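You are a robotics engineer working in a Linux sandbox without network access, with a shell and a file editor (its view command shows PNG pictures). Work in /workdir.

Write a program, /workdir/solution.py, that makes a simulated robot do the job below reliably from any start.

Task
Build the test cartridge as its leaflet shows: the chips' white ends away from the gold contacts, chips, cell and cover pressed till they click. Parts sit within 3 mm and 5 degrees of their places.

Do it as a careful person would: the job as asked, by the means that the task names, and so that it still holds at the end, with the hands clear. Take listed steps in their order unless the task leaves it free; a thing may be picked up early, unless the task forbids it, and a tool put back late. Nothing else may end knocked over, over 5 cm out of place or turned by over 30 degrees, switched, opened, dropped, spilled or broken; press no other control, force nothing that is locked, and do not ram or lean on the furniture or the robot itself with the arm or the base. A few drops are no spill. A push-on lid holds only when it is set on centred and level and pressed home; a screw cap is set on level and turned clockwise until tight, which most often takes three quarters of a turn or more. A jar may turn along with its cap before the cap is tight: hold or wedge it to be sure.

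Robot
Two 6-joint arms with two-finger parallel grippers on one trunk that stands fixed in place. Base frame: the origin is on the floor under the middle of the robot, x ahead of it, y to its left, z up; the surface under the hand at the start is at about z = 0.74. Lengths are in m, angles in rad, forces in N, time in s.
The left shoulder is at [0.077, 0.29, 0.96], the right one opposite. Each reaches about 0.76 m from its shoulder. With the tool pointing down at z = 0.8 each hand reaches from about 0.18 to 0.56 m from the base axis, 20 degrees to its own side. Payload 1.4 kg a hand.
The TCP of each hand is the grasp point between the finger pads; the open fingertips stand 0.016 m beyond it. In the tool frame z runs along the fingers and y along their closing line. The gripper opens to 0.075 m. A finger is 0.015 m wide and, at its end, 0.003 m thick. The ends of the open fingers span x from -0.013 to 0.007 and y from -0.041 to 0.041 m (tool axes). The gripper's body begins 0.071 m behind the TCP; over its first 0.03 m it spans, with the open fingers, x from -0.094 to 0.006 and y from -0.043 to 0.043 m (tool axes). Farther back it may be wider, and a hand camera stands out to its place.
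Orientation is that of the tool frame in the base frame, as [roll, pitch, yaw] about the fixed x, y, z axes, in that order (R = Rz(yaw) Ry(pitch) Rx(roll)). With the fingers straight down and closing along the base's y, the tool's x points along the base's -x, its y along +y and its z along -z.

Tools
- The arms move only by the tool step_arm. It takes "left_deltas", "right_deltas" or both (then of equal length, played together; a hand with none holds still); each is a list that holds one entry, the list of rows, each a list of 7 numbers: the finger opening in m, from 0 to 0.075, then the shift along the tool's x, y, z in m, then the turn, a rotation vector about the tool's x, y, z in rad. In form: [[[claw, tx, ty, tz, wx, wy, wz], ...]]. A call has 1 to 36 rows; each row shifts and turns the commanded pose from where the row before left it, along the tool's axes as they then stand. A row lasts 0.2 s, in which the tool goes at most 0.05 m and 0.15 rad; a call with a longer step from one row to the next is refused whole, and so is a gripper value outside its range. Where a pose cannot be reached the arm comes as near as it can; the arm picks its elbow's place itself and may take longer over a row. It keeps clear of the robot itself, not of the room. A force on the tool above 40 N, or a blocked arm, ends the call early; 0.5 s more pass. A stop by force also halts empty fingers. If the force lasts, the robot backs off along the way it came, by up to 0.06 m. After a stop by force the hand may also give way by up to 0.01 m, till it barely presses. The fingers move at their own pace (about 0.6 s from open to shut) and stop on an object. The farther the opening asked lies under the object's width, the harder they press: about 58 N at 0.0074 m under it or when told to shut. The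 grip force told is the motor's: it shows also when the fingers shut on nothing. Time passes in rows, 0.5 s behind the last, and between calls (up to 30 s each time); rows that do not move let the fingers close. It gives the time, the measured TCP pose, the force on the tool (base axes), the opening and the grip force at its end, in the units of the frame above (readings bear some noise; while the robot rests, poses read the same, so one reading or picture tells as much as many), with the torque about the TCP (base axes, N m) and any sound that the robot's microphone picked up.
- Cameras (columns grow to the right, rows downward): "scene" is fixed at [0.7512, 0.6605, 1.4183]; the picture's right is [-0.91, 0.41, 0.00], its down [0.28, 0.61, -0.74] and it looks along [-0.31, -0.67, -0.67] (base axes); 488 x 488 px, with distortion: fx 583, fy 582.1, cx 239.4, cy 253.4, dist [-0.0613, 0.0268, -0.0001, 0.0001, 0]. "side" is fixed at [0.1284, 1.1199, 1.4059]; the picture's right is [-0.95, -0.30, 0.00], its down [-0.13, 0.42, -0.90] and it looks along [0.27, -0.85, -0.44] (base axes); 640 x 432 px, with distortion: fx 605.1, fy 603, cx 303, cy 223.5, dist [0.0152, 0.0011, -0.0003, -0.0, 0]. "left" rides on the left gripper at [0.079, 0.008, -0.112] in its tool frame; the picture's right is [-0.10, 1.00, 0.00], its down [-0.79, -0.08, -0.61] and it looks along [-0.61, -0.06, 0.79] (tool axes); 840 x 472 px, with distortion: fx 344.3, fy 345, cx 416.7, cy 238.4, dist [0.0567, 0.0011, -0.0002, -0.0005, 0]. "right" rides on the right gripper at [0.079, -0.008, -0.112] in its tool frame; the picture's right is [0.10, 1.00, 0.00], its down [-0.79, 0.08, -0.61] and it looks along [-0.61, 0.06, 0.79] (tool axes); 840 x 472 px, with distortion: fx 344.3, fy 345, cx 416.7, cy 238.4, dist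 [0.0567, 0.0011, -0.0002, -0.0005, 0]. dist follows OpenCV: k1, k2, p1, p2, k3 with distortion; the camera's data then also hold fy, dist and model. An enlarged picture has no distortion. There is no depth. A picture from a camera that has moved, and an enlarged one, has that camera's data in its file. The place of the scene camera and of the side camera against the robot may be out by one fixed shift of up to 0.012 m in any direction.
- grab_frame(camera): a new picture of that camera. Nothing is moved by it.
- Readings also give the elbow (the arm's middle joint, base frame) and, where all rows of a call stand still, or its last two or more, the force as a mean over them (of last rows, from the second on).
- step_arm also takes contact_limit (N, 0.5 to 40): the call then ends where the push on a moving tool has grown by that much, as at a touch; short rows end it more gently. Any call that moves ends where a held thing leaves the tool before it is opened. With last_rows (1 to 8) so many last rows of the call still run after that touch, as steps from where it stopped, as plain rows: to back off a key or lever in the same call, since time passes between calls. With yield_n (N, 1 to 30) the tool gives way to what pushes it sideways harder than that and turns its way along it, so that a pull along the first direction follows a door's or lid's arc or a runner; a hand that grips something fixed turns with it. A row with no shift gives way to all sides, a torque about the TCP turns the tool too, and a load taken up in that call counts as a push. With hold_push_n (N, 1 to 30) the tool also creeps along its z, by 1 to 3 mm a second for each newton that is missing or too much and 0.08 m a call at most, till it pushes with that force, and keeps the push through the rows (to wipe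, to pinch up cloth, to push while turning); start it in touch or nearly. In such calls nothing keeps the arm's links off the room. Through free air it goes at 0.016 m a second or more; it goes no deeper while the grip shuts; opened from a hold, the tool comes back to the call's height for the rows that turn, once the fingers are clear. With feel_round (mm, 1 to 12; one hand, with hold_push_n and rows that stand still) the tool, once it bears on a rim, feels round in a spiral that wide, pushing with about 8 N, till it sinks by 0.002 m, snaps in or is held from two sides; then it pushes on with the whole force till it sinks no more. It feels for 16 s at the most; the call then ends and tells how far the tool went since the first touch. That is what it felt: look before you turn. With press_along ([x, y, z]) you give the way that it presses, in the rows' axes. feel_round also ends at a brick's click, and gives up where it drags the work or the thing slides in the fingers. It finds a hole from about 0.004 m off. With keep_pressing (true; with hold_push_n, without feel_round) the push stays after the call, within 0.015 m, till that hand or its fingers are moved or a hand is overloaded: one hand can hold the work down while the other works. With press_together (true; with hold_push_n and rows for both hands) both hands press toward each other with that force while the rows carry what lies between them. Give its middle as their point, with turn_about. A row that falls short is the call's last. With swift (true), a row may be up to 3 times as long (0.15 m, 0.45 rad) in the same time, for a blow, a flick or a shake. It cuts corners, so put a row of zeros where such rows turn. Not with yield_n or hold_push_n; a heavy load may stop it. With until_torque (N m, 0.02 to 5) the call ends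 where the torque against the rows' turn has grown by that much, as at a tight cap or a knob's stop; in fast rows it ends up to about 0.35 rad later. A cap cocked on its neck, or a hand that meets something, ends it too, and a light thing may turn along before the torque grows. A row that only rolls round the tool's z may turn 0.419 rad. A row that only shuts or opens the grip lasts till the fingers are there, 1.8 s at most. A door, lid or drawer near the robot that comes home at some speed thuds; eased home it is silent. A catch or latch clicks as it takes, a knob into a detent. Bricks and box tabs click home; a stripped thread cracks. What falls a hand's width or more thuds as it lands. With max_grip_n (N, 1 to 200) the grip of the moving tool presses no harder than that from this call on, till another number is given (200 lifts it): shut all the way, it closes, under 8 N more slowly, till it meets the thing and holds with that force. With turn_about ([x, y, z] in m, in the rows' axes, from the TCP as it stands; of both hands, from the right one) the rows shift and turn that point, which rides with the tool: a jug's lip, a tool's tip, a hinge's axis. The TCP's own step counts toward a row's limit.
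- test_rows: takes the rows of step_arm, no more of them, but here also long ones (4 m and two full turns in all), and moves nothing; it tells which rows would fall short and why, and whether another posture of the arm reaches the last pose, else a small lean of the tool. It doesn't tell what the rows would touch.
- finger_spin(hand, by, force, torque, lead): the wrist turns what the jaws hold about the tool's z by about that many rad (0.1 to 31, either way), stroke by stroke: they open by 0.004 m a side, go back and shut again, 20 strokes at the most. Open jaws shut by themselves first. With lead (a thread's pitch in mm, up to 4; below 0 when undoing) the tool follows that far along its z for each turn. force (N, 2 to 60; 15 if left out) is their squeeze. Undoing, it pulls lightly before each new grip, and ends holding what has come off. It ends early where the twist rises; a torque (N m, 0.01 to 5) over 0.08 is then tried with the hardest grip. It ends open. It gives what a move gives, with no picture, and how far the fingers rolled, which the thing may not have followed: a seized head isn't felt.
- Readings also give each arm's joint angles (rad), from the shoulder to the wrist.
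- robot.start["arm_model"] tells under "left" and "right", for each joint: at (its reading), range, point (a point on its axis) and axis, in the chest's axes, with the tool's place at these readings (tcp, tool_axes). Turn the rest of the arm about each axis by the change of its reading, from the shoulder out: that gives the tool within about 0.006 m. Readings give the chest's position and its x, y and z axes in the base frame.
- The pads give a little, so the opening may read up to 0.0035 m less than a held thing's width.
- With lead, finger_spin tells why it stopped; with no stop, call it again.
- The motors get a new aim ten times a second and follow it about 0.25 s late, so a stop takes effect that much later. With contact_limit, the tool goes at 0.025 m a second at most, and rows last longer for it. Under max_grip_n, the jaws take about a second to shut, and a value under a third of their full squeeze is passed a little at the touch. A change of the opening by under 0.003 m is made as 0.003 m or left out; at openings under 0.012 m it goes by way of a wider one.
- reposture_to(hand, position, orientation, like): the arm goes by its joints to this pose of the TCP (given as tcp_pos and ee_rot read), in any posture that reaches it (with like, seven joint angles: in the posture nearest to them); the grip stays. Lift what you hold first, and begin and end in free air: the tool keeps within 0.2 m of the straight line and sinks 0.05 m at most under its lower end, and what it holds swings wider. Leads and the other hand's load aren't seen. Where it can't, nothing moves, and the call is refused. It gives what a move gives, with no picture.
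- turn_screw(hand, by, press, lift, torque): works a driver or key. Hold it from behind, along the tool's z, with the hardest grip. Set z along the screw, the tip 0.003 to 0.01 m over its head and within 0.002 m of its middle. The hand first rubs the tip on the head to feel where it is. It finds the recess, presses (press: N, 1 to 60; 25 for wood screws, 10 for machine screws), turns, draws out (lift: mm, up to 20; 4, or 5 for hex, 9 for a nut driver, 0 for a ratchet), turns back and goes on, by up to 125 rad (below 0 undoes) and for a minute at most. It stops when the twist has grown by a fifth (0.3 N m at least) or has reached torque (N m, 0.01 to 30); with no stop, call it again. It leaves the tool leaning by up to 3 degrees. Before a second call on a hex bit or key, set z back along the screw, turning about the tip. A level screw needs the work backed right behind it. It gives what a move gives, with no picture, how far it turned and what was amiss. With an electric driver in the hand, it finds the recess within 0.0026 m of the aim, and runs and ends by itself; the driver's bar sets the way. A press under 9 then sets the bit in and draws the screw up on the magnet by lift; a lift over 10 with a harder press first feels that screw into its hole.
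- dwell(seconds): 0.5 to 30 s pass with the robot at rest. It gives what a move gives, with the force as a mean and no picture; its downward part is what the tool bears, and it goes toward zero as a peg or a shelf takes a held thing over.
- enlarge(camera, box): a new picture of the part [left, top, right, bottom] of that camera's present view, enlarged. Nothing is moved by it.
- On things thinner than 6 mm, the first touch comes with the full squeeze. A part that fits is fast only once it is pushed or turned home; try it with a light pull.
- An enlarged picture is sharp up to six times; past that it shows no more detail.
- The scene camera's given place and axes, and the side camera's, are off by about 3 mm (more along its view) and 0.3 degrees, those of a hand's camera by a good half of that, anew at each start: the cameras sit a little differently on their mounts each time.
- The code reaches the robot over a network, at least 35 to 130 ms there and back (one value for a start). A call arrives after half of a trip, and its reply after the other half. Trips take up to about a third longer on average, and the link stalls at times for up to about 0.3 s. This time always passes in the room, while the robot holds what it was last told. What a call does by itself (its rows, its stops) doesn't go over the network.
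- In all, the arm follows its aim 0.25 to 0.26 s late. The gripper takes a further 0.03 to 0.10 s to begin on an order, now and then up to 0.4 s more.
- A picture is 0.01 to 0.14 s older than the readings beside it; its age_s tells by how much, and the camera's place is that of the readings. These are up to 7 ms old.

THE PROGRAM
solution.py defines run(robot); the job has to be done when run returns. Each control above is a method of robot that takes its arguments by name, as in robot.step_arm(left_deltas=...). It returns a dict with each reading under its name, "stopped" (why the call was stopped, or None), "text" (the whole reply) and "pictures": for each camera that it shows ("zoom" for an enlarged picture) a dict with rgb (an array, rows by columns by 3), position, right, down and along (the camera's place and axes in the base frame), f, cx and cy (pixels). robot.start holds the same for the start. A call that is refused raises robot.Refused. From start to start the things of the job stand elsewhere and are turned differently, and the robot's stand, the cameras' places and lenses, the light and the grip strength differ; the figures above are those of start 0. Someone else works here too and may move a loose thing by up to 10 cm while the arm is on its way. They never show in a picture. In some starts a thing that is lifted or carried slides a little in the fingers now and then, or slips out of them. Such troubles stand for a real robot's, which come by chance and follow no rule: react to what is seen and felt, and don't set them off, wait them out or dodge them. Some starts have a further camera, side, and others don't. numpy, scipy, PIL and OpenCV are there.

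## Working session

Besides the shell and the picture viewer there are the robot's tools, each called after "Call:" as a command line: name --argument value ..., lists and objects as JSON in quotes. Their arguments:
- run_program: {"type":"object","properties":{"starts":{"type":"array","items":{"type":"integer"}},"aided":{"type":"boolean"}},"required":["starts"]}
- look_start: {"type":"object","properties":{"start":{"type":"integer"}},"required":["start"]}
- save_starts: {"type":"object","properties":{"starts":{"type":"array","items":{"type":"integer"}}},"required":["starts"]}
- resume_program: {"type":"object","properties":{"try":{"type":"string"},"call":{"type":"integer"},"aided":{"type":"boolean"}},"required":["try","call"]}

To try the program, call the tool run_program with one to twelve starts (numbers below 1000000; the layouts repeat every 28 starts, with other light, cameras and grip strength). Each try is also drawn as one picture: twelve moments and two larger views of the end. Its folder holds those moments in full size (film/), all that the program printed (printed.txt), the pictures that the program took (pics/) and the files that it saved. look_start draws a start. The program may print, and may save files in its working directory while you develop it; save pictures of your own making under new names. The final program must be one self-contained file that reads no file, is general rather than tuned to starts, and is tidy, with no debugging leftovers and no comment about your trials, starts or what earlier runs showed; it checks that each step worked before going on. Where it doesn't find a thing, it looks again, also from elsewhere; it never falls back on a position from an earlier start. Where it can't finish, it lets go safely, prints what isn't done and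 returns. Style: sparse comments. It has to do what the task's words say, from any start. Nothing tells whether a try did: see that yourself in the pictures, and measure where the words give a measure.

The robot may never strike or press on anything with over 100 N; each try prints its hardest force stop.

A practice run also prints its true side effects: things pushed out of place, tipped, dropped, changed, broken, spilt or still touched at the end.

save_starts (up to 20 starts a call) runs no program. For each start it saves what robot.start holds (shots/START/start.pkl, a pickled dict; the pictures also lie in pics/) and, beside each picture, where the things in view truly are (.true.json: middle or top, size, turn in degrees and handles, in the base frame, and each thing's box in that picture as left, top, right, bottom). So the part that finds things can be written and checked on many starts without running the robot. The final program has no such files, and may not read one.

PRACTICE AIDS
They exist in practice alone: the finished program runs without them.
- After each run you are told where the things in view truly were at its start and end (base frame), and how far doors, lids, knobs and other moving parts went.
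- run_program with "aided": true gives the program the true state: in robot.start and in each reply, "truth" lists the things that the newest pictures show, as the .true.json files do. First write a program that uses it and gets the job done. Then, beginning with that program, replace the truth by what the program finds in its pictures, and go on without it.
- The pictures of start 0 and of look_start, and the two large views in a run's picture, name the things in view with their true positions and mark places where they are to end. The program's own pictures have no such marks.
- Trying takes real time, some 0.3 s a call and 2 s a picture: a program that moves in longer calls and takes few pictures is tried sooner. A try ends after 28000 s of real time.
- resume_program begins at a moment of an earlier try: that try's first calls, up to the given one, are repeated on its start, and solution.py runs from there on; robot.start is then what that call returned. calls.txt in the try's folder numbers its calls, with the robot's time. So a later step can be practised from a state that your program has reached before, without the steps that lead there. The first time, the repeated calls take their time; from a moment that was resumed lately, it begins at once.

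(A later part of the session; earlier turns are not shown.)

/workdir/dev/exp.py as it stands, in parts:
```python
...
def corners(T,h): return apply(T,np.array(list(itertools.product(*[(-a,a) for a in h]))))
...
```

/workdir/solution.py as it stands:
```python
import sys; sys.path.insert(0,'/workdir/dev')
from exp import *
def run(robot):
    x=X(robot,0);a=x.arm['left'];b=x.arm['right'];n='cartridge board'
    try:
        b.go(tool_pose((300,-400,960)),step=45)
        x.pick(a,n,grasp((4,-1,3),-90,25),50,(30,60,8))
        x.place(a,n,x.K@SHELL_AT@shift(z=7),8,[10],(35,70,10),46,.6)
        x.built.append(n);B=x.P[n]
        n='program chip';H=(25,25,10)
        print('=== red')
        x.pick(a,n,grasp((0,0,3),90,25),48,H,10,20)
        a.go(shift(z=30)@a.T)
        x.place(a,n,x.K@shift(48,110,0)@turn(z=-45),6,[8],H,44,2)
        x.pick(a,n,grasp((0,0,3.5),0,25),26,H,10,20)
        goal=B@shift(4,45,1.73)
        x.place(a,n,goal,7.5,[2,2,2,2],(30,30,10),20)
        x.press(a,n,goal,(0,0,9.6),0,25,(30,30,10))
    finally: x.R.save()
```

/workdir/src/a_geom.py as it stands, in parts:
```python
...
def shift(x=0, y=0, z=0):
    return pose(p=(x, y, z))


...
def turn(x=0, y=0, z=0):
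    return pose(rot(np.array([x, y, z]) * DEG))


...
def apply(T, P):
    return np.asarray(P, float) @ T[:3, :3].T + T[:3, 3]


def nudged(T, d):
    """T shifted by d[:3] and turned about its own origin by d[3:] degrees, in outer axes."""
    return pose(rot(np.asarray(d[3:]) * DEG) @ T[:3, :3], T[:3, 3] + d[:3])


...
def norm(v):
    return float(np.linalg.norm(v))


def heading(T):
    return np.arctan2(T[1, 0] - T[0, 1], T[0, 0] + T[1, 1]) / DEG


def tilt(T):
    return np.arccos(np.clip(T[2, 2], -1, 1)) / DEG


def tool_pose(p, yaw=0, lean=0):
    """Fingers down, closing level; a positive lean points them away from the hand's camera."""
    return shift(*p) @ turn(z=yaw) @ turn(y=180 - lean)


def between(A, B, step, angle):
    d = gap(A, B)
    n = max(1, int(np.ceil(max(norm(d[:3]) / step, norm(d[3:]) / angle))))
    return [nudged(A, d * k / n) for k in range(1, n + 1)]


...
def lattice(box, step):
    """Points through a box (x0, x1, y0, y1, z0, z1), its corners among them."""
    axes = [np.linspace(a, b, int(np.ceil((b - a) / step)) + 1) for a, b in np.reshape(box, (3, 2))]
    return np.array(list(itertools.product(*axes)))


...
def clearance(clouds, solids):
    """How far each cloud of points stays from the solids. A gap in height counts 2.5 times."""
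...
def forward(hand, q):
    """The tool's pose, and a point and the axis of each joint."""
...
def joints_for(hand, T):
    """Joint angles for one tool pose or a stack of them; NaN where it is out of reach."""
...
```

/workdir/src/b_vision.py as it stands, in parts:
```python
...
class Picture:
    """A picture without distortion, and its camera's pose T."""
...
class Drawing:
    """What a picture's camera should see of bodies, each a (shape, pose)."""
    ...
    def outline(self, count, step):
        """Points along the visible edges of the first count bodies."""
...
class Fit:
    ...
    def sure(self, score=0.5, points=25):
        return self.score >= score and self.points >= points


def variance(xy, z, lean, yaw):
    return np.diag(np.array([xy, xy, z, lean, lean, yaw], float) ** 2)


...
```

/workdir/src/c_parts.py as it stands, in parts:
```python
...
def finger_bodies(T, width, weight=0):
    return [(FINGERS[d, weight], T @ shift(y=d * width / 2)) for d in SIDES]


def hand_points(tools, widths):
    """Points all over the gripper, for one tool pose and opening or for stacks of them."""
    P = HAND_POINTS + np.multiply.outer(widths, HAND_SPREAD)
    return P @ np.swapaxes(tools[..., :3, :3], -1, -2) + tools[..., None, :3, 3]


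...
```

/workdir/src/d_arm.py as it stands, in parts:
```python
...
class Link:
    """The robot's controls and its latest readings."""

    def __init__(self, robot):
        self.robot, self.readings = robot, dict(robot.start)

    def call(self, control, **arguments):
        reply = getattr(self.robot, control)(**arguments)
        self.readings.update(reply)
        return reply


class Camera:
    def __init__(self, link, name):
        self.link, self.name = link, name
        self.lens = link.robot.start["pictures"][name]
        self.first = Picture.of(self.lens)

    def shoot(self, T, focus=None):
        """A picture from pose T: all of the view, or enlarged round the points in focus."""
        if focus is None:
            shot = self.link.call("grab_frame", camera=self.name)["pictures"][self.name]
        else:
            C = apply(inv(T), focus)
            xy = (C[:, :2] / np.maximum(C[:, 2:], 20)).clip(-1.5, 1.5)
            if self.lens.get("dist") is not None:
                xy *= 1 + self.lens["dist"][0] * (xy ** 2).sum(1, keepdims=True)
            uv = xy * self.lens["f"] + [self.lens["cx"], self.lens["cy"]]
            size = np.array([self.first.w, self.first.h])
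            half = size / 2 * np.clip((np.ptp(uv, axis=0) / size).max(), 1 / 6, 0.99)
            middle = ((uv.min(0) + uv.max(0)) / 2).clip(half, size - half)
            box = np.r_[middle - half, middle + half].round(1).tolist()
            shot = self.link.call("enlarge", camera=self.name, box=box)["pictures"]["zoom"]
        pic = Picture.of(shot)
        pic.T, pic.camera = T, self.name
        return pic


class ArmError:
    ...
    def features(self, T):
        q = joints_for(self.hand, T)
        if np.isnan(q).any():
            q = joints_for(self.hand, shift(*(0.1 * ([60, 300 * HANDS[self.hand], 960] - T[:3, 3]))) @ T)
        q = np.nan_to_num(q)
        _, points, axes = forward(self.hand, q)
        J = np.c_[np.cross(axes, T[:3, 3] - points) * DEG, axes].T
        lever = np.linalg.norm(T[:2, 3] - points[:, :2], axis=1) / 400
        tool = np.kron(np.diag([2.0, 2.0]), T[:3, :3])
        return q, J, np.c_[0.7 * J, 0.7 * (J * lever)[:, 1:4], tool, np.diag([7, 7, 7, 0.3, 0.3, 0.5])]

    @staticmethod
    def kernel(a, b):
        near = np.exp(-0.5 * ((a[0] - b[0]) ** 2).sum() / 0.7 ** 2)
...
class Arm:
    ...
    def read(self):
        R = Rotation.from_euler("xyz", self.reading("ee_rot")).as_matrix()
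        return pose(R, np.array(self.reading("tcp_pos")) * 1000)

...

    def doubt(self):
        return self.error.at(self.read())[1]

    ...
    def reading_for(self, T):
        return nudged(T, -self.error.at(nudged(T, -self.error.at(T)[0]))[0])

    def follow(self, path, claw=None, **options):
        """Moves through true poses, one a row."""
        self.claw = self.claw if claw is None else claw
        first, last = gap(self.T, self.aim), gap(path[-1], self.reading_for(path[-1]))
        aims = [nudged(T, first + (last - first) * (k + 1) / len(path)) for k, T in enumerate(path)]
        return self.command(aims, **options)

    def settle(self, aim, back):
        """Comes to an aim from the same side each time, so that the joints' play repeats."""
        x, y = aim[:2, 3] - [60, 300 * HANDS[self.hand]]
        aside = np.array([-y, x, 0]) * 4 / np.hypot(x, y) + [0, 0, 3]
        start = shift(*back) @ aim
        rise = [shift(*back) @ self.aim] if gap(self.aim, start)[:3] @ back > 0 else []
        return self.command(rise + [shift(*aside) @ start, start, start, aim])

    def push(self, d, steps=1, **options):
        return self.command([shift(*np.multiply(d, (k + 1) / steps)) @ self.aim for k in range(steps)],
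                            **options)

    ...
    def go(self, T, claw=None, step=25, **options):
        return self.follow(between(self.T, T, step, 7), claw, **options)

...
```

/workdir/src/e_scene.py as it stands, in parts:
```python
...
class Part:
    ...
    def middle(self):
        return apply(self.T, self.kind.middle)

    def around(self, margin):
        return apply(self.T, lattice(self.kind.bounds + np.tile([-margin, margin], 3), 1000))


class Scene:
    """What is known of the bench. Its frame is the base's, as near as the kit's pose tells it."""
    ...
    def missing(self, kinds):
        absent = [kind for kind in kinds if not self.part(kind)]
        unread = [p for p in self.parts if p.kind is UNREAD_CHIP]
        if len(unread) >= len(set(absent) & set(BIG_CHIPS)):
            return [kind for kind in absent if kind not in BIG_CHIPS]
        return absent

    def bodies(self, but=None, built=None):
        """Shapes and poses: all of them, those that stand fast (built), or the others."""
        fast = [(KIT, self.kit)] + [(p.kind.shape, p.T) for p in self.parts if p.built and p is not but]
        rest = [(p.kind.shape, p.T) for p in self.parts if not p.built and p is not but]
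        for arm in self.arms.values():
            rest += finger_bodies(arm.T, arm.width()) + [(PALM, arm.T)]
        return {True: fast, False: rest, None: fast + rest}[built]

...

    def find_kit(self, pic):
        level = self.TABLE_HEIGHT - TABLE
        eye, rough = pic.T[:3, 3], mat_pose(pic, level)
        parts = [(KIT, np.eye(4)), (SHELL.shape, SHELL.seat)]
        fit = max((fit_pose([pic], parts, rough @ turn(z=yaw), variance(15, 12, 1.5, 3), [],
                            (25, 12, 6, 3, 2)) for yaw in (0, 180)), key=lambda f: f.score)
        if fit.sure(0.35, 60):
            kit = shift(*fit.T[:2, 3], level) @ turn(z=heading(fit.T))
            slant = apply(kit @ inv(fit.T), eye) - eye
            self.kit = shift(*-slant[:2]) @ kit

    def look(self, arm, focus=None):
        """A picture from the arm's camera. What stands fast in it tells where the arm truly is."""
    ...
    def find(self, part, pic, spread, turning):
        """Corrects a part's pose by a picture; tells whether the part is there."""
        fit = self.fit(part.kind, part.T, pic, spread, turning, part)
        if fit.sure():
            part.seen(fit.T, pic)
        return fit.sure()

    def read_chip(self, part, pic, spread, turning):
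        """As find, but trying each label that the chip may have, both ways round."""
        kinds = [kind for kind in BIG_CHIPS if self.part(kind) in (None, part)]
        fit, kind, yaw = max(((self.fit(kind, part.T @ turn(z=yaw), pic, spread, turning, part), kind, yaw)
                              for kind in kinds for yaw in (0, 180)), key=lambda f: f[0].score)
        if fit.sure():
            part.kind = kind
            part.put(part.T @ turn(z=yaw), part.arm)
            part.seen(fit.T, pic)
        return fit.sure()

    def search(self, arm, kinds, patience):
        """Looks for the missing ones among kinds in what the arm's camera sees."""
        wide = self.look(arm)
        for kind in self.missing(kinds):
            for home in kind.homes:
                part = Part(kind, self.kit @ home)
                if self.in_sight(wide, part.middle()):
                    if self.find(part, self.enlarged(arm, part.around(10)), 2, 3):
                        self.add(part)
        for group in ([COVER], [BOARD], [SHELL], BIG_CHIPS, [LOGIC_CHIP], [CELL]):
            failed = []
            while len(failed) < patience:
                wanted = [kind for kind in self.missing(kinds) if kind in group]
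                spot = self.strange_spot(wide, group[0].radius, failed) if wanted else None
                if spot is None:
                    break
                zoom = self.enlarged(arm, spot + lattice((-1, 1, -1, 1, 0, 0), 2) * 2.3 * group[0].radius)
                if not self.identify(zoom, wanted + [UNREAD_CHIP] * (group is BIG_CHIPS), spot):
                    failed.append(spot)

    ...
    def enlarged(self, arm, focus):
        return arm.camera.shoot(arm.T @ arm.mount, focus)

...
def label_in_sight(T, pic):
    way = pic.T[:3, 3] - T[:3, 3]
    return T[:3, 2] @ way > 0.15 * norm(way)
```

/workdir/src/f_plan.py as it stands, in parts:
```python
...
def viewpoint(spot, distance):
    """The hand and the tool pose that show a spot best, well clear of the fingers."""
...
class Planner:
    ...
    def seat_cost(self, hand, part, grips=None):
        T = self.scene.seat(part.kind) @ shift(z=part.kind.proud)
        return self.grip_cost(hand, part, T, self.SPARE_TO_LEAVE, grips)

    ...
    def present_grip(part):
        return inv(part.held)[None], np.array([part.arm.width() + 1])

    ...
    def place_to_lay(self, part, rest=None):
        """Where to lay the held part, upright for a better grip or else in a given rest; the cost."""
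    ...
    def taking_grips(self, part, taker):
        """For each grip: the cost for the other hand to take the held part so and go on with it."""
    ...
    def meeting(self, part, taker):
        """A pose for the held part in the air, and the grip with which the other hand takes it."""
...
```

```bash
cd /workdir && cat > src/g_build.py <<'E'
# ---------------------------------------------------------------- building

class Trouble(Exception):
    """A step did not work; the build recovers and tries again."""


class Builder:
    SPOTS = [(460, 120), (460, -130), (590, 230), (590, -120), (420, 380), (330, 40), (400, -330),
             (600, 400), (600, 50), (300, 250)]  # looked at in turn, they show the bench within reach
    GRIP_FORCE = 25
    PRESS_FORCES = (25, 32, 38)

    def __init__(self, robot):
        self.link = Link(robot)
        self.scene = Scene(self.link)
        self.plan = Planner(self.scene)
        self.arms, self.parked, self.lost_at = self.scene.arms, set(), []

    # ---- moving

    def other(self, arm):
        return next(a for a in self.arms.values() if a is not arm)

    def load(self, arm):
        return next((p for p in self.scene.parts if p.arm is arm), None)

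    def check(self, arm, reply):
        part = self.load(arm)
        if part and arm.width() < 3:
            raise Trouble(f"the {part.kind.name} slipped out of the fingers")
        if reply["stopped"]:
            raise Trouble(reply["stopped"])

    def raised(self, arm, T):
        """T, or so much higher that the gripper and its load pass over everything."""
        P, part = hand_points(T, arm.width()), self.load(arm)
        if part:
            P = np.vstack([P, apply(T @ part.held, part.kind.corners)])
        return shift(z=max(0, Scene.TABLE_HEIGHT + 46 - P[:, 2].min())) @ T

    def travel(self, arm, T, claw=None):
        """Up, across by the joints so that the wrist turns the way it can, and down."""
        self.parked.discard(arm)
        start, end = self.raised(arm, arm.T), self.raised(arm, T)
        q0, q1 = joints_for(arm.hand, start), joints_for(arm.hand, end)
        step = 30 if self.load(arm) else 42
        if np.isnan(q0 + q1).any():
            across = between(start, end, step, 7)
        else:
            rows = np.ceil(1.3 * max(norm(gap(start, end)[:3]) / step, norm(q1 - q0) / 0.14)) + 1
            share = (1 - np.cos(np.linspace(0, np.pi, int(rows) + 1)[1:])) / 2
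            share = 0.5 * share + 0.5 * np.arange(1, rows + 1) / rows
            across = [self.raised(arm, forward(arm.hand, q0 + (q1 - q0) * s)[0]) for s in share]
        path = between(arm.T, start, 20, 7) + across + between(end, T, 20, 7)
        self.check(arm, arm.follow(path, claw))

    def park(self, arm):
        if arm not in self.parked:
            self.travel(arm, tool_pose((280, 410 * HANDS[arm.hand], 950)))
            self.parked.add(arm)

    def take_turn(self, hand):
        self.park(self.other(self.arms[hand]))
        return self.arms[hand]

    def home(self, arm, now, target, marks, back, tolerance, observe):
        """Corrects the arm until the marks of the pose now() lie on those of target().

        Gives how far it is still out along back, the way it came from.
        """
        aim = shift(z=-1.5) @ arm.reading_for(target() @ inv(now()) @ arm.T)
        for attempt in range(9):
            self.check(arm, arm.settle(aim, 7 * back))
            observe()
            off = apply(now(), marks) - apply(target(), marks)
            along = off @ back
            aside = np.linalg.norm(off - np.outer(along, back), axis=1).max()
            if aside < tolerance * (1 + 0.1 * attempt) and max(abs(along.mean()), np.ptp(along)) < 1.8:
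                return along.mean()
            gain = 0.75 if attempt else 1
            aim = nudged(now(), gain * gap(now(), target())) @ inv(now()) @ arm.aim
        raise Trouble("the hand does not come to its place")

    # ---- looking

    def prepare(self):
        for arm in self.arms.values():
            self.park(arm)
            arm.calibrate()
        self.scene.find_kit(Picture.of(self.link.call("grab_frame", camera="scene")["pictures"]["scene"]))
        for spot in self.SPOTS:
            if self.scene.kit is None:
                arm = self.view(spot, 400)
                self.scene.find_kit(arm.camera.shoot(arm.T @ arm.mount))
        if self.scene.kit is None:
            raise Trouble("the kit is not to be seen")

    def view(self, spot, distance):
        hand, T = viewpoint((*spot[:2], Scene.TABLE_HEIGHT), distance)
        arm = self.take_turn(hand)
        self.travel(arm, T, 75)
        return arm

    def survey(self, kinds, patience=3):
        """Looks from one place after another until these kinds are found."""
        views = [(spot, 300) for spot in self.lost_at] + [(spot, 380) for spot in self.SPOTS]
        self.lost_at = []
        for spot, distance in views:
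            if not self.scene.missing(kinds):
                break
            self.scene.search(self.view(spot, distance), sum(STEPS, []), patience)

    def forget(self, part):
        self.lost_at.append(part.middle())
        self.scene.parts.remove(part)

    def observe(self, arm, part, spread=2, turning=4, also=()):
        """A close look at a part, and at the points in also."""
        pic = self.scene.look(arm, np.vstack([part.around(2 + 2 * spread), *also]))
        if not self.scene.find(part, pic, spread, turning):
            pic = self.scene.look(arm, np.vstack([part.around(18), *also]))
            if not self.scene.find(part, pic, 6, 14):
                if not part.arm:
                    self.forget(part)
                raise Trouble(f"the {part.kind.name} is not where it was")
        return pic

    def misfit(self, part):
        """How far the part's corners are from their places: sideways, and its middle in height."""
        seat = self.scene.seat(part.kind)
        off = apply(inv(seat) @ part.T, part.kind.corners) - part.kind.corners
        low = part.kind.corners[:, 2] == 0
        return np.linalg.norm(off[low, :2], axis=1).max(), off[:, 2].mean(), tilt(inv(seat) @ part.T)

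    def entered(self, part):
        aside, high, slant = self.misfit(part)
        return part.kind is not UNREAD_CHIP and aside < 2.2 and high < part.kind.proud + 1.7 and slant < 18

    def seated(self, part):
        aside, high, slant = self.misfit(part)
        return aside < 2.2 and high < 1.1 and slant < 3

    # ---- handling

    def close_on(self, arm, part, grip, back):
        """From a little way off along back: lines the open fingers up, moves in and grips."""
        G, width = part.kind.grips[grip], part.kind.widths[grip]
        P = hand_points(part.T @ G, width + Planner.SPARE_TO_TAKE)
        clear = (apply(part.T, part.kind.corners) @ back).max() - (P @ back).min() + 3
        solids = self.scene.solids(part)
        hover = next((h for h in clear + np.arange(0, 24, 4) if clearance(P + h * back, solids) > 5), clear)
        marks = lattice((-6, 6, -width / 2, width / 2, TIP, TIP), 100)
        out = self.home(arm, lambda: arm.T, lambda: shift(*hover * back) @ part.T @ G, marks, back, 1.0,
                        lambda: self.observe(arm, part))
        arm.push(-(hover + out) * back, 2)
        for _ in range(2):
            self.observe(arm, part, 1.2, 3)
            off = gap(arm.T, part.T @ G)[:3]
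            if abs(off @ back) < 1.0:
                break
            arm.push(off @ back * back)
        if norm(off) > 4:
            raise Trouble(f"the fingers do not get round the {part.kind.name}")
        arm.grip(0, max_grip_n=self.GRIP_FORCE)
        if not width - 4.5 < arm.width() < width + 1.5:
            arm.grip(max(width, arm.width()) + 6)
            raise Trouble(f"the fingers missed the {part.kind.name}")

    def pick(self, part):
        chosen = None
        for _ in range(4):
            costs = self.plan.pick(part)
            hand = min(costs, key=lambda h: costs[h].min())
            if not np.isfinite(costs[hand].min()):
                self.forget(part)
                raise Trouble(f"there is no way to take the {part.kind.name}")
            if chosen and costs[chosen[0]][chosen[1]] < costs[hand].min() + 0.6:
                break
            chosen = hand, costs[hand].argmin()
            arm, grip = self.take_turn(hand), chosen[1]
            self.travel(arm, self.raised(arm, shift(z=28) @ part.T @ part.kind.grips[grip]),
                        part.kind.widths[grip] + Planner.SPARE_TO_TAKE)
            self.scene.look(arm)
            pic = self.observe(arm, part, 5, 8)
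            if part.kind in BIG_CHIPS + [UNREAD_CHIP] and label_in_sight(part.T, pic):
                self.scene.read_chip(part, pic, 1.2, 3)
        back = self.way_up(part.T @ part.kind.grips[grip])
        self.close_on(arm, part, grip, back)
        part.put(part.T, arm)
        self.check(arm, arm.push(16 * back, 2))
        self.observe(arm, part, 2.5, 6)

    @staticmethod
    def way_up(tool):
        """Upward, as far as that lies in the plane of the pads."""
        up = np.array([0, 0, 1]) - tool[2, 1] * tool[:3, 1]
        return up / norm(up)

    def let_go(self, arm, back, spare=Planner.SPARE_TO_LEAVE):
        part = self.load(arm)
        if part:
            part.put(part.T)
        arm.grip(arm.width() + 1 + spare)
        arm.push(back, 2)

    def lay_down(self, part, place):
        arm = part.arm
        self.travel(arm, shift(z=22) @ place @ inv(part.held))
        self.scene.look(arm)
        self.observe(arm, part, 2.5, 6)
        self.check(arm, arm.go(shift(z=6) @ place @ inv(part.held)))
        self.scene.look(arm)
        arm.push([0, 0, place[2, 3] - part.T[2, 3] - 2.5], 4)
        self.let_go(arm, 18 * self.way_up(arm.T))
        part.put(shift(z=place[2, 3] - part.T[2, 3]) @ part.T)
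        self.observe(arm, part, 4, 8)

    def hand_over(self, part):
        """Turns a part over by passing it from hand to hand."""
        giver, taker = part.arm, self.other(part.arm)
        for _ in range(3):
            place, grip = self.plan.meeting(part, taker.hand)
            if place is None:
                raise Trouble(f"there is no way to turn the {part.kind.name} over")
            self.park(taker)
            self.travel(giver, place @ inv(part.held))
            self.observe(giver, part, 2.5, 6)
            self.travel(taker, part.T @ part.kind.grips[grip] @ shift(z=-75),
                        part.kind.widths[grip] + Planner.SPARE_TO_TAKE)
            self.check(taker, taker.go(part.T @ part.kind.grips[grip] @ shift(z=-45)))
            self.scene.look(taker)
            tool = part.T @ part.kind.grips[grip]
            if part.kind in BIG_CHIPS + [UNREAD_CHIP]:
                if not self.scene.read_chip(part, self.scene.enlarged(taker, part.around(18)), 6, 8):
                    raise Trouble("the chip's label cannot be read")
            else:
                self.observe(taker, part, 6, 8)
            costs = self.plan.taking_grips(part, taker.hand)
            change = np.abs(part.T @ part.kind.grips - tool)
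            change = change[:, :3, :3].sum((1, 2)) + change[:, :3, 3].sum(1) / 60
            grip = (costs + 4 * change).argmin()
            if change[grip] < 1 and costs[grip] < costs.min() + 2.5:
                break
            self.check(taker, taker.go(taker.T @ shift(z=-35)))
        else:
            raise Trouble("the hands do not meet")
        self.close_on(taker, part, grip, -(part.T @ part.kind.grips[grip])[:3, 2])
        part.put(part.T, taker)
        self.let_go(giver, -70 * giver.T[:3, 2], 12)
        self.park(giver)
        self.observe(taker, part, 3, 8)

    def fetch(self, part):
        """Ends with the part held in a way that suits its seat."""
        for _ in range(3):
            self.pick(part)
            for turned in (False, True):
                direct = self.plan.seat_cost(part.arm.hand, part, self.plan.present_grip(part))[0]
                if part.kind is UNREAD_CHIP:
                    direct = np.inf
                if direct < Planner.REGRIP + 1:
                    return
                detour, place = self.plan.place_to_lay(part)
                if direct < detour + Planner.REGRIP + 1:
                    return
                if np.isfinite(detour):
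                    self.lay_down(part, place)
                    break
                if turned:
                    raise Trouble(f"the {part.kind.name} is badly held")
                self.hand_over(part)
        raise Trouble(f"no grip on the {part.kind.name} suits its place")

    def insert(self, part):
        arm, kind = part.arm, part.kind
        up = np.array([0, 0, 1.0])

        def above():
            return shift(z=kind.hover) @ self.scene.seat(kind)

        def observe(spread=2):
            seat = apply(self.scene.seat(kind), lattice(kind.bounds + np.tile([-10, 10], 3), 1000))
            if not self.observe(arm, part, spread, 2 * spread, [seat]).anchored:
                raise Trouble(f"the place for the {kind.name} is not to be seen")

        self.travel(arm, shift(z=16) @ above() @ inv(part.held))
        self.scene.look(arm)
        observe(3)
        for _ in range(3):
            out = self.home(arm, lambda: part.T, above, kind.corners[kind.corners[:, 2] == 0], up, 0.5, observe)
            arm.push(-(kind.hover + out - kind.proud + 2.5) * up, 4)
            observe()
            if self.entered(part):
                self.let_go(arm, 16 * self.way_up(arm.T))
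                self.observe(arm, part, 2, 8)
                return arm
            self.check(arm, arm.push((kind.hover + 6) * up, 2))
        raise Trouble(f"the {kind.name} does not go in")

    def press(self, part, last):
        """Presses on the part's middle with shut fingertips till it clicks."""
        hand, tool = self.plan.press(part, last)
        arm, up = self.take_turn(hand), np.array([0, 0, 1.0])
        height = part.kind.proud + 6
        self.travel(arm, shift(z=height + 10) @ tool, 0)
        self.scene.look(arm)
        for force in self.PRESS_FORCES:
            self.home(arm, lambda: arm.T, lambda: shift(z=height) @ tool, [[0, 0, TIP]], up, 1.2,
                      lambda: self.scene.look(arm, part.around(14)))
            reply = arm.push(-(height + 26) * up, 16, contact_limit=force)
            self.check(arm, arm.go(shift(z=height + 12) @ tool))
            self.observe(arm, part, 2, 6)
            if self.seated(part) and "heard:" in reply["text"] or not self.entered(part):
                break

    def install(self, part):
        arm = self.view(part.middle(), 220) if self.entered(part) else None
        if arm:
            self.scene.look(arm)
            self.observe(arm, part, 3, 8)
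        if not self.entered(part):
            self.fetch(part)
            arm = self.insert(part)
        if part.kind.proud and self.entered(part):
            self.press(part, arm)
        if not self.seated(part):
            raise Trouble(f"the {part.kind.name} does not sit in its place")
        part.built = True

    def recover(self):
        """Lays down what is still held and lifts both hands clear."""
        for arm in sorted(self.arms.values(), key=lambda a: self.load(a) is not None):
            part = self.load(arm)
            if part and arm.width() < 3:
                self.forget(part)
            if arm in self.parked:
                continue
            arm.push(-25 * arm.T[:3, 2] if arm.T[2, 2] > -0.6 else 20 * self.way_up(arm.T), 2)
            if self.load(arm):
                self.set_aside(part)
            else:
                self.park(arm)

    def set_aside(self, part):
        arm = part.arm
        rests = [turn(y=pitch) @ turn(x=roll) for roll, pitch in UPRIGHT + UPSIDE_DOWN]
        cost, place = min((self.plan.place_to_lay(part, rest) for rest in rests), key=lambda o: o[0])
        if np.isfinite(cost):
            self.travel(arm, shift(z=25) @ place @ inv(part.held))
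        arm.push([0, 0, -(part.middle()[2] - Scene.TABLE_HEIGHT + 10)], 20, contact_limit=12)
        self.let_go(arm, 25 * self.way_up(arm.T), 10)
        self.forget(part)

    def next_part(self, kinds):
        """The part of this step that is easiest to fetch."""
        self.survey(kinds, 5)
        todo = [p for p in self.scene.parts if not p.built
                and (p.kind in kinds or p.kind is UNREAD_CHIP and kinds is BIG_CHIPS)]
        if not todo:
            raise Trouble(f"the {self.scene.missing(kinds)[0].name} is not to be found")
        if len(todo) == 1:
            return todo[0]
        return min(todo, key=lambda p: -1 if self.entered(p) else min(map(np.min, self.plan.pick(p).values())))

    def unbuilt(self, kinds):
        return [kind for kind in kinds if not any(p.built and p.kind is kind for p in self.scene.parts)]

    def build(self):
        self.prepare()
        self.survey(sum(STEPS, []))
        for kinds in STEPS:
            troubles = 0
            while self.unbuilt(kinds):
                try:
                    self.install(self.next_part(kinds))
                except Trouble as trouble:
                    print("Trouble:", trouble)
                    troubles += 1
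                    if troubles > 4 + 2 * len(kinds):
                        raise
                    self.recover()


def run(robot):
    builder = Builder(robot)
    try:
        builder.build()
    except (Trouble, robot.Refused) as trouble:
        print("Giving up:", trouble)
    builder.recover()
    for arm in builder.arms.values():
        builder.park(arm)
    left = builder.unbuilt(sum(STEPS, []))
    print("Not fitted: " + ", ".join(kind.name for kind in left) if left else "The cartridge is built.")
E
python - <<'E'
p='/workdir/src/d_arm.py'
s=open(p).read()
s=s.replace('''    def doubt(self):
''','''    def calibrate(self):
        """Finds how the camera sits on the hand from the fingertips in its picture."""
        pic = self.camera.shoot(self.mount, lattice((-8, 8, -48, 48, -20, 20), 100))
        fit = fit_pose([pic], finger_bodies(np.eye(4), self.width(), 1), np.eye(4),
                       variance(1.6, 1.6, 0.1, 0.1), [], (5, 2, 1, 0.5))
        if fit.sure():
            self.mount = inv(fit.T) @ self.mount

    def doubt(self):
''')
s=s.replace('''        tool = np.kron(np.diag([2.0, 2.0]), T[:3, :3])
        return q, J, np.c_[0.7 * J, 0.7 * (J * lever)[:, 1:4], tool, np.diag([7, 7, 7, 0.3, 0.3, 0.5])]
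''','''        tool = np.kron(np.diag([2.0, 2.0]), T[:3, :3])
        frame = np.diag([8, 8, 4, 0.3, 0.3, 0.6])
        frame[:2, 5] = np.array([-T[1, 3], T[0, 3] - 500]) * 0.6 * DEG
        return q, J, np.c_[0.7 * J, 0.7 * (J * lever)[:, 1:4], tool, frame]
''')
open(p,'w').write(s)
E
cat > dev/dbg.py <<'E'


# ======== development tail: tracing
import time as _time, pickle as _pickle, traceback as _tb
np.set_printoptions(precision=1, suppress=True, linewidth=200)
_S = dict(calls=0, k=0, t0=_time.time(), depth=0, b=None)
def _p(*a): print(f"[{_S['calls']:3d}]" + '  ' * _S['depth'], *a)
def _overlay(pic, bodies):
    d = Drawing(pic, bodies); e = d.outline(len(bodies), 4); im = pic.rgb[:, :, ::-1].copy()
    for u, v in np.rint(e['uv']).astype(int): im[v, u] = (255, 0, 255)
    return im
def _snap(pic, tag, extra=()):
    sc = _S['b'].scene; im = _overlay(pic, sc.bodies() + list(extra))
    cv2.putText(im, f"{_S['calls']} {tag}", (5, 22), 0, .7, (255, 0, 255), 2)
    _S['k'] += 1; cv2.imwrite(f"o{_S['calls']:03d}_{_S['k'] % 10}.jpg", im)
def _dump(tag, **kw):
    _pickle.dump({k: (dict(v.__dict__) if isinstance(v, Picture) else v) for k, v in kw.items()}, open(f"d{_S['calls']:03d}_{tag}.pkl", 'wb'))
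def _state():
    sc = _S['b'].scene
    return dict(kit=sc.kit, parts=[(p.kind.name, p.T, p.built, p.arm and p.arm.hand) for p in sc.parts], arms={h: (a.T, a.width()) for h, a in sc.arms.items()})
def _wrap(cls, name):
    def deco(f):
        old = getattr(cls, name)
        setattr(cls, name, lambda self, *a, **k: f(old, self, *a, **k))
    return deco
def _desc(T): return f"{T[:3,3]} yaw {heading(T) if T[2,2]>0 else np.arctan2(-T[0,1],T[1,1])/DEG:.0f} tilt {tilt(T):.0f}"
@_wrap(Link, 'call')
def _(old, self, control, **kw):
    r = old(self, control, **kw); _S['calls'] += 1
    for l in r['text'].split('\n'):
        if l.startswith('heard'): _p('***', l)
    if r.get('stopped'): _p('STOP', r['stopped'][:90])
    return r
@_wrap(Builder, '__init__')
def _(old, self, robot): _S['b'] = self; old(self, robot)
@_wrap(Arm, 'calibrate')
def _(old, self):
    m = self.mount; old(self); _p('mount', self.hand, self.mount[:3, 3] - m[:3, 3])
@_wrap(Scene, 'find_kit')
def _(old, self, pic):
    old(self, pic); _p('kit', None if self.kit is None else _desc(self.kit) + ' %.1f' % heading(self.kit))
_fit = fit_pose
def fit_pose(*a, **k):
    _S['fit'] = _fit(*a, **k); return _S['fit']
@_wrap(Scene, 'look')
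def _(old, self, arm, focus=None):
    T = arm.T; pic = old(self, arm, focus); f = _S['fit']; d = gap(T, arm.T); _S['look'] = f; _S['pic'] = pic
    if focus is None and (not f.sure(.6) or norm(d[:3]) > 5) or f.points > 25 and not f.sure(.5) or norm(d[:3]) > 4 and focus is not None:
        _p('look', arm.hand, 'wide' if focus is None else 'zoom', d, '%.2f' % f.score, f.points); _snap(pic, 'look')
    return pic
@_wrap(Scene, 'find')
def _(old, self, part, pic, spread, turning):
    T = part.T; st = _state(); ok = old(self, part, pic, spread, turning); f = _S['fit']; _S['find'] = f
    if not f.sure(.62) or norm(gap(T, f.T)[:3]) > 4 or norm(gap(T, f.T)[3:]) > 6:
        _p('find', part.kind.name, ok, gap(T, f.T), '%.2f' % f.score, f.points); _snap(pic, 'find', [(part.kind.shape, part.T)])
        if not f.sure(.62): _dump('find', pic=pic, state=st, name=part.kind.name, T=T, spread=spread, turning=turning)
    return ok
@_wrap(Scene, 'read_chip')
def _(old, self, part, pic, spread, turning):
    T, k = part.T, part.kind; ok = old(self, part, pic, spread, turning)
    if not ok or k is not part.kind or norm(gap(T, part.T)) > 5: _p('read', ok, k.name, '->', part.kind.name, gap(T, part.T)); _snap(pic, 'read')
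    return ok
@_wrap(Scene, 'identify')
def _(old, self, pic, kinds, spot):
    t = _time.time(); st = _state(); ok = old(self, pic, kinds, spot)
    _p('identify', kinds[0].name, spot, ok, '(%.1fs)' % (_time.time() - t)); _snap(pic, 'identify')
    if _DUMP: _dump('ident', pic=pic, state=st, kinds=[k.name for k in kinds], spot=spot)
    return ok
@_wrap(Scene, 'add')
def _(old, self, part): old(self, part); _p('FOUND', part.kind.name, _desc(part.T))
@_wrap(Scene, 'search')
def _(old, self, arm, kinds, patience):
    _p('search', arm.hand, _desc(arm.T)); old(self, arm, kinds, patience); _snap(_S['pic'], 'searched')
    if _DUMP: _dump('wide', pic=_S['pic'], state=_state())
@_wrap(Builder, 'home')
def _(old, self, arm, now, target, marks, back, tolerance, observe):
    log = []
    def obs():
        observe(); log.append(gap(target(), now()))
    try: return old(self, arm, now, target, marks, back, tolerance, obs)
    finally:
        _p('home', len(log), ' '.join(str(g[:3]) for g in log[:-1]), log[-1] if log else '', 'look %.2f' % _S['look'].score); _snap(_S['pic'], 'home')
@_wrap(Builder, 'entered')
def _(old, self, part):
    ok = old(self, part); m = np.array(self.misfit(part))
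    if m[0] < 8 and not np.array_equal(m, _S.get('m')): _p('misfit', m, gap(self.scene.seat(part.kind), part.T), ok); _snap(_S['pic'], 'misfit')
    _S['m'] = m
    return ok
@_wrap(Builder, 'close_on')
def _(old, self, arm, part, grip, back):
    G = part.kind.grips[grip]; _p('close', arm.hand, 'w', part.kind.widths[grip], _desc(part.T @ G))
    try: old(self, arm, part, grip, back)
    finally: _p('gripped %.1f' % arm.width(), gap(part.T @ G, arm.T)); _snap(_S['pic'], 'gripped')
def _trace(name):
    @_wrap(Builder, name)
    def _(old, self, *a, **k):
        part = a[0] if a and isinstance(a[0], Part) else None
        _p(name.upper(), *([part.kind.name, _desc(part.T)] if part else []), 't=%.0f real=%.0f' % (self.link.readings['time_s'], _time.time() - _S['t0'])); _S['depth'] += 1
        try: return old(self, *a, **k)
        finally:
            _S['depth'] -= 1
            if name == 'press': _p('pressed', np.array(self.misfit(part))); _snap(_S['pic'], 'pressed')
for _n in ('pick', 'lay_down', 'hand_over', 'insert', 'press', 'recover', 'set_aside'): _trace(_n)
_DUMP = False
E
cat > build.sh <<'E'
#!/bin/bash
# build.sh [final | extra tail file]: makes solution.py
cd /workdir
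cat src/[a-y]_*.py > solution.py
[ "$1" = final ] || cat dev/dbg.py $1 >> solution.py
python -c "import ast;ast.parse(open('solution.py').read())" && wc -l solution.py
E
chmod +x build.sh; ./build.sh; time python -c "import solution"
```

```text
1845 solution.py
real	0m0.724s
user	0m0.894s
sys	0m0.032s
```

Call:
run_program --starts '[0]'

```text
start 0: the program ran to its end; ended at 738 s after 516 calls; force stops 0; side effects: none; picture: runs/014_start0/film.png
truly, at the start (base frame, m): cartridge board middle [0.573, 0.205, 0.767], turned -90.0 degrees; program chip middle [0.508, 0.334, 0.745], turned 136.0 degrees; picture chip middle [0.398, -0.062, 0.745], turned -159.0 degrees; memory chip middle [0.401, 0.173, 0.745], turned 10.0 degrees; logic chip middle [0.48, -0.105, 0.763], turned -90.0 degrees; coin cell middle [0.48, -0.175, 0.763], turned -90.0 degrees; cartridge cover middle [0.591, -0.155, 0.761], turned -45.0 degrees; cartridge bottom shell middle [0.51, 0.02, 0.757], turned -90.0 degrees; cartridge kit board middle [0.525, 0.02, 0.751], turned -90.0 degrees
truly, at the end (base frame, m): cartridge board middle [0.512, 0.019, 0.762], turned -90.0 degrees; program chip middle [0.517, 0.064, 0.767], turned -90.0 degrees; picture chip middle [0.398, -0.062, 0.745], turned -159.0 degrees; memory chip middle [0.401, 0.173, 0.745], turned 10.0 degrees; logic chip middle [0.481, -0.106, 0.763], turned -90.0 degrees; coin cell middle [0.481, -0.176, 0.763], turned -90.0 degrees; cartridge cover middle [0.592, -0.156, 0.761], turned -45.0 degrees
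tilt 8 t=618 real=965
[437]   home 2 [-0.2  0.5 -3.7] [ 0.1  0.4  0.4 -0.2  0.3  0.1] look 0.79
[438]   STOP stopped in row 14 (left hand): the force on the tool changed by as much as was asked; the 
[440]   misfit [0.7 3.1 7.5] [ 0.5  0.1  3.1  0.2 -7.5 -0. ] True
[444]   home 2 [-2.   0.  -5.1] [-0.1 -0.6 -0.1 -0.  -0.3  0. ] look 0.76
[447]   misfit [0.7 3.  7.5] [ 0.6  0.1  3.1  0.2 -7.5 -0. ] True
[451]   home 2 [-1.   1.1 -4.6] [ 0.5  0.1  0.6  0.1 -0.2  0.1] look 0.79
[454]   misfit [0.7 3.  7.5] [ 0.6  0.1  3.   0.1 -7.5 -0. ] True
[454] pressed [0.7 3.  7.5]
Trouble: the program chip does not sit in its place
[454] RECOVER t=648 real=1008
[456] misfit [0.7 3.  7.5] [ 0.6  0.1  3.   0.1 -7.5 -0. ] True
[459] misfit [0.9 2.9 7.7] [ 0.7  0.   3.   0.  -7.7 -0.1] True
[459] PRESS program chip [526.2  65.1 762.9] yaw -0 tilt 8 t=660 real=1017
[467]   home 3 [-1.2  0.2 -4. ] [ 1.3  0.3 -0.4] [ 0.5  0.2  0.1  0.2  0.  -0.1] look 0.79
[468]   STOP stopped in row 13 (left hand): the force on the tool changed by as much as was asked; the 
[470]   misfit [0.7 3.  7.4] [ 0.5  0.1  3.1  0.2 -7.4 -0. ] True
[474]   home 2 [ 0.4  0.4 -2.9] [ 0.5 -0.4 -0.2  0.1  0.2  0. ] look 0.78
[477]   misfit [0.7 3.  7.5] [ 0.6  0.1  3.   0.2 -7.5 -0. ] True
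[481]   home 2 [ 0.1  0.3 -3.5] [-0.2  0.3 -0.7 -0.3  0.   0.1] look 0.78
[484]   misfit [0.6 3.1 7.5] [ 0.5  0.1  3.1  0.2 -7.5 -0. ] True
[484] pressed [0.6 3.1 7.5]
Trouble: the program chip does not sit in its place
[484] RECOVER t=690 real=1057
[486] misfit [0.6 3.1 7.5] [ 0.5  0.1  3.1  0.2 -7.5 -0. ] True
[489] misfit [0.8 3.  7.6] [ 0.6  0.1  3.1  0.2 -7.6 -0. ] True
[489] PRESS program chip [526.   65.1 763. ] yaw -0 tilt 7 t=701 real=1067
[497]   home 3 [ 0.7  0.8 -4.3] [ 1.7 -0.2  0.8] [-0.3 -0.   0.5  0.2 -0.1 -0.2] look 0.79
[498]   STOP stopped in row 13 (left hand): the force on the tool changed by as much as was asked; the 
[500]   misfit [0.7 3.  7.4] [ 0.6  0.1  3.   0.1 -7.4 -0. ] True
[504]   home 2 [ 0.9  2.2 -2.8] [ 0.5 -0.1 -0.5 -0.3  0.1  0.3] look 0.80
[507]   misfit [0.7 3.  7.5] [ 0.6  0.1  3.   0.1 -7.5 -0. ] True
[511]   home 2 [ 0.3  1.7 -2.6] [-0.8 -0.3 -0.4  0.   0.1 -0. ] look 0.78
[514]   misfit [0.7 3.  7.4] [ 0.5  0.1  3.1  0.3 -7.4 -0. ] True
[514] pressed [0.7 3.  7.4]
Trouble: the program chip does not sit in its place
Giving up: the program chip does not sit in its place
[514] RECOVER t=731 real=1108
Not fitted: program chip, picture chip, memory chip, logic chip, coin cell, cover
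```

```bash
cd /workdir && wc -l src/*.py dev/dbg.py; head -90 runs/014_start0/printed.txt | cut -c1-200
```

```text
  156 src/a_geom.py
  322 src/b_vision.py
  256 src/c_parts.py
  169 src/d_arm.py
  264 src/e_scene.py
  180 src/f_plan.py
  394 src/g_build.py
  104 dev/dbg.py
 1845 total
[  2] mount left [ 0.4 -2.8  0.6]
[  4] mount right [ 0.9 -1.8  2.4]
[  5] kit [535.9  20.7 751. ] yaw -0 tilt 0 -0.1
[  6] search left [357.  118.8 967. ] yaw -0 tilt 170
[  7] look left wide [10.9  3.5 -1.4  0.4  1.1 -0.5] 0.89 522
[  8] FOUND logic chip [ 491.2 -103.5  758.5] yaw -1 tilt 0
[  9] FOUND coin cell [ 491.9 -174.5  760.8] yaw -0 tilt 1
[ 10] FOUND cover [ 600.9 -153.1  752.6] yaw 45 tilt 0
[ 10] identify cover [ 588.3 -146.1  751. ] True (0.3s)
[ 11] FOUND board [473.9  16.4 756.3] yaw -0 tilt 174
[ 11] identify board [514.4  45.5 751. ] True (0.6s)
[ 12] FOUND bottom shell [522.2  20.7 750.2] yaw 0 tilt 1
[ 12] identify bottom shell [476.   29.6 751. ] True (0.5s)
[ 13] identify program chip [470.6 -20.7 751. ] False (3.0s)
[ 14] identify program chip [471.4  56.5 751. ] False (3.1s)
[ 15] identify program chip [585.6 166.2 751. ] False (3.2s)
[ 17] search right [ 356.8 -129.9  967.4] yaw 0 tilt 170
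[ 18] look right wide [12.  -3.8 -2.3 -2.6  1.   1.5] 0.88 672
[ 19] identify program chip [468.   51.5 751. ] False (3.3s)
[ 20] identify program chip [471.2 -21.7 751. ] False (3.2s)
[ 21] identify program chip [584.9 169.6 751. ] False (3.3s)
[ 23] search left [467.9 229.7 958.1] yaw 0 tilt 165
[ 25] identify program chip [584.7 164.8 751. ] False (3.2s)
[ 26] identify program chip [567.7 215.4 751. ] False (3.2s)
[ 27] FOUND program chip [520.6 335.  739. ] yaw -134 tilt 0
[ 27] identify program chip [523.2 338.1 740. ] True (0.6s)
[ 28] identify picture chip [457. -31. 751.] False (2.6s)
[ 30] search right [ 468.  -119.3  957.8] yaw 0 tilt 165
[ 32] identify picture chip [583.1 169.  751. ] False (2.7s)
[ 33] identify picture chip [578.1 224.6 751. ] False (2.6s)
[ 34] FOUND big chip [487.8 -22.5 757.9] yaw -90 tilt 152
[ 34] identify picture chip [486.9 -34.5 751. ] True (2.5s)
[ 35] identify picture chip [488.4 -34.8 751. ] False (2.5s)
[ 37] search left [338.7 380.9 975.4] yaw -0 tilt 175
[ 39] identify picture chip [469.7  12.1 751. ] False (2.7s)
[ 40] identify picture chip [472.   61.3 751. ] False (2.6s)
[ 41] FOUND big chip [413.4 173.3 749.3] yaw -79 tilt 179
[ 41] identify picture chip [415.  174.7 740. ] True (0.6s)
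[ 41] PICK board [473.9  16.4 756.3] yaw -0 tilt 174 t=86 real=155
[ 44]   look right wide [ 4.8 -3.5  1.  -1.3  3.   0.3] 0.73 390
[ 45]   find board False [ 4.3 -0.  -1.7  0.  -0.6  0. ] 0.38 27
[ 46]   find board False [ 4.4 -0.3 -2.4 -2.8 -0.1  1. ] 0.43 25
Trouble: the board is not where it was
[ 46] RECOVER t=100 real=167
[ 49] search left [411.8  15.7 898.6] yaw 0 tilt 170
[ 51] FOUND board [584.5 205.7 763.3] yaw -0 tilt 0
[ 51] PICK board [584.5 205.7 763.3] yaw -0 tilt 0 t=112 real=179
[ 54]   close left w 50 [583.9 207.3 780. ] yaw 90 tilt 160
[ 64]   home 5 [ 0.4 -0.2  2.1] [-0.7  1.  -1.1] [-0.5  1.1 -3. ] [1.1 1.  1.3] [ 0.2 -0.  -0.5  0.1 -0.1 -0.3] look 0.97
[ 67]   gripped 48.9 [ 0.5 -0.2 -1.1  0.   0.2  0. ]
[ 69] INSERT board [583.8 205.3 777.3] yaw 0 tilt 0 t=131 real=206
[ 86]   home 7 [ 1.4  0.8 -0.2] [ 0.7  0.  -1.1] [0.4 0.4 0.7] [-1.2  0.7 -1.7] [ 0.6 -0.1  1.8] [ 0.2 -0.6  0.3] [-0.2 -0.1  0.9 -0.2  0.  -0.3] look 0.91
[ 88]   misfit [1.4 2.2 0.9] [-1.1 -0.3  2.2 -0.6  0.7 -0.2] False
[ 91]   home 1  [ 0.1  0.2 -1.5  0.1 -0.5 -0.1] look 0.89
[ 93]   misfit [2.  6.3 0.2] [ 0.4 -1.8  6.2  0.1  0.2 -0.2] False
[100]   home 3 [ 0.8  0.8 -1.5] [-0.5  0.7 -1.1] [ 0.4 -0.3  0.6  0.  -0.2 -0.1] look 0.90
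[102]   misfit [5.  6.3 0.2] [ 0.9 -4.9  6.2  0.1 -0.1  0.1] False
Trouble: the board does not go in
[103] RECOVER t=166 real=275
[104]   SET_ASIDE board [521.6  18.7 786.9] yaw 0 tilt 2 t=167 real=277
[107]     STOP stopped in row 17 (left hand): the force on the tool changed by as much as was asked; the 
[110] search left [310.6  23.5 902.3] yaw -0 tilt 175
[112] FOUND board [358.9  22.3 740.3] yaw 165 tilt 0
[112] identify board [363.1  45.  740. ] True (0.4s)
[112] PICK board [358.9  22.3 740.3] yaw 165 tilt 0 t=188 real=308
[115]   look left zoom [ 2.8 -2.1 -5.9 -0.6  0.8 -0.1] 0.95 346
[115]   close left w 38 [355.8  21.  758.7] yaw -105 tilt 160
[119]   home 2 [ 2.  -1.  -1.9] [-0.3 -0.5  0.4 -0.   0.1  0.3] look 0.91
[122]   gripped 37.7 [-1.  -0.4 -0.5  0.1  0.2  0.4]
[124] INSERT board [359.5  21.1 754.3] yaw 165 tilt 2 t=202 real=332
[132]   home 2 [ 1.2  0.5 -1.1] [-0.   0.5 -1.  -0.4  0.1  0.1] look 0.87
[134]   misfit [1.7 6.1 0.5] [ 0.4 -1.6  6.1  0.1  0.5  0.1] False
[145]   home 5 [ 1.1 -1.4 -1.6] [-1.  -0.  -2.4] [ 0.7  0.5 -0.8] [-0.4  0.8  1.2] [-0.2  0.2 -0.6 -0.   0.1  0.1] look 0.89
[147]   misfit [1.  1.2 0.1] [-0.8 -0.6  1.2 -0.1  0.1 -0. ] True
[150] PICK program chip [520.6 335.  739. ] yaw -134 tilt 0 t=234 real=407
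[153]   find program chip True [ 0.2  1.   4.5 -0.4 -0.2  0.2] 0.76 219
[153]   close left w 36.5 [520.5 336.1 762.2] yaw -44 tilt 180
[155]   find program chip True [-0.3 -3.3 -2.3 -0.1  0.2 -0.2] 0.67 295
[157]   home 2 [ 1.   2.7 -3.1] [ 0.5 -0.6 -0.7 -0.4  0.2  0.1] look 0.00
[160]   gripped 35.9 [ 0.  -0.6 -1.6 -0.2  0.1  0.1]
[162]   look left zoom [ 1.3  4.3  3.3  0.4 -0.4  0.5] 0.78 108
[162] LAY_DOWN program chip [521.  336.8 760.7] yaw -134 tilt 0 t=250 real=426
[171] PICK program chip [564.4 264.7 750.5] yaw 15 tilt 1 t=262 real=447
[174]   close left w 15.8 [563.7 263.7 770.4] yaw 15 tilt 160
[180]   home 3 [ 0.1 -0.8 -5. ] [ 0.8 -0.7 -0.3] [-0.6 -0.5 -0.7  0.1  0.1 -0.1] look 0.93
[183]   gripped 14.8 [-0.5 -0.  -0.2  0.  -0.1 -0.1]
[185] INSERT program chip [566.1 264.5 764.2] yaw 15 tilt 1 t=277 real=468
[192]   home 2 [ 0.5  0.  -1.7] [ 0.3  0.1 -1.2 -0.5  0.3  0.2] look 0.75
[194]   misfit [0.6 4.9 0.4] [ 0.6  0.1  4.9 -0.4  0.1  0.2] True
[197] misfit [0.7 4.8 0.6] [ 0.6  0.1  4.8 -0.4  0.4  0.2] True
```

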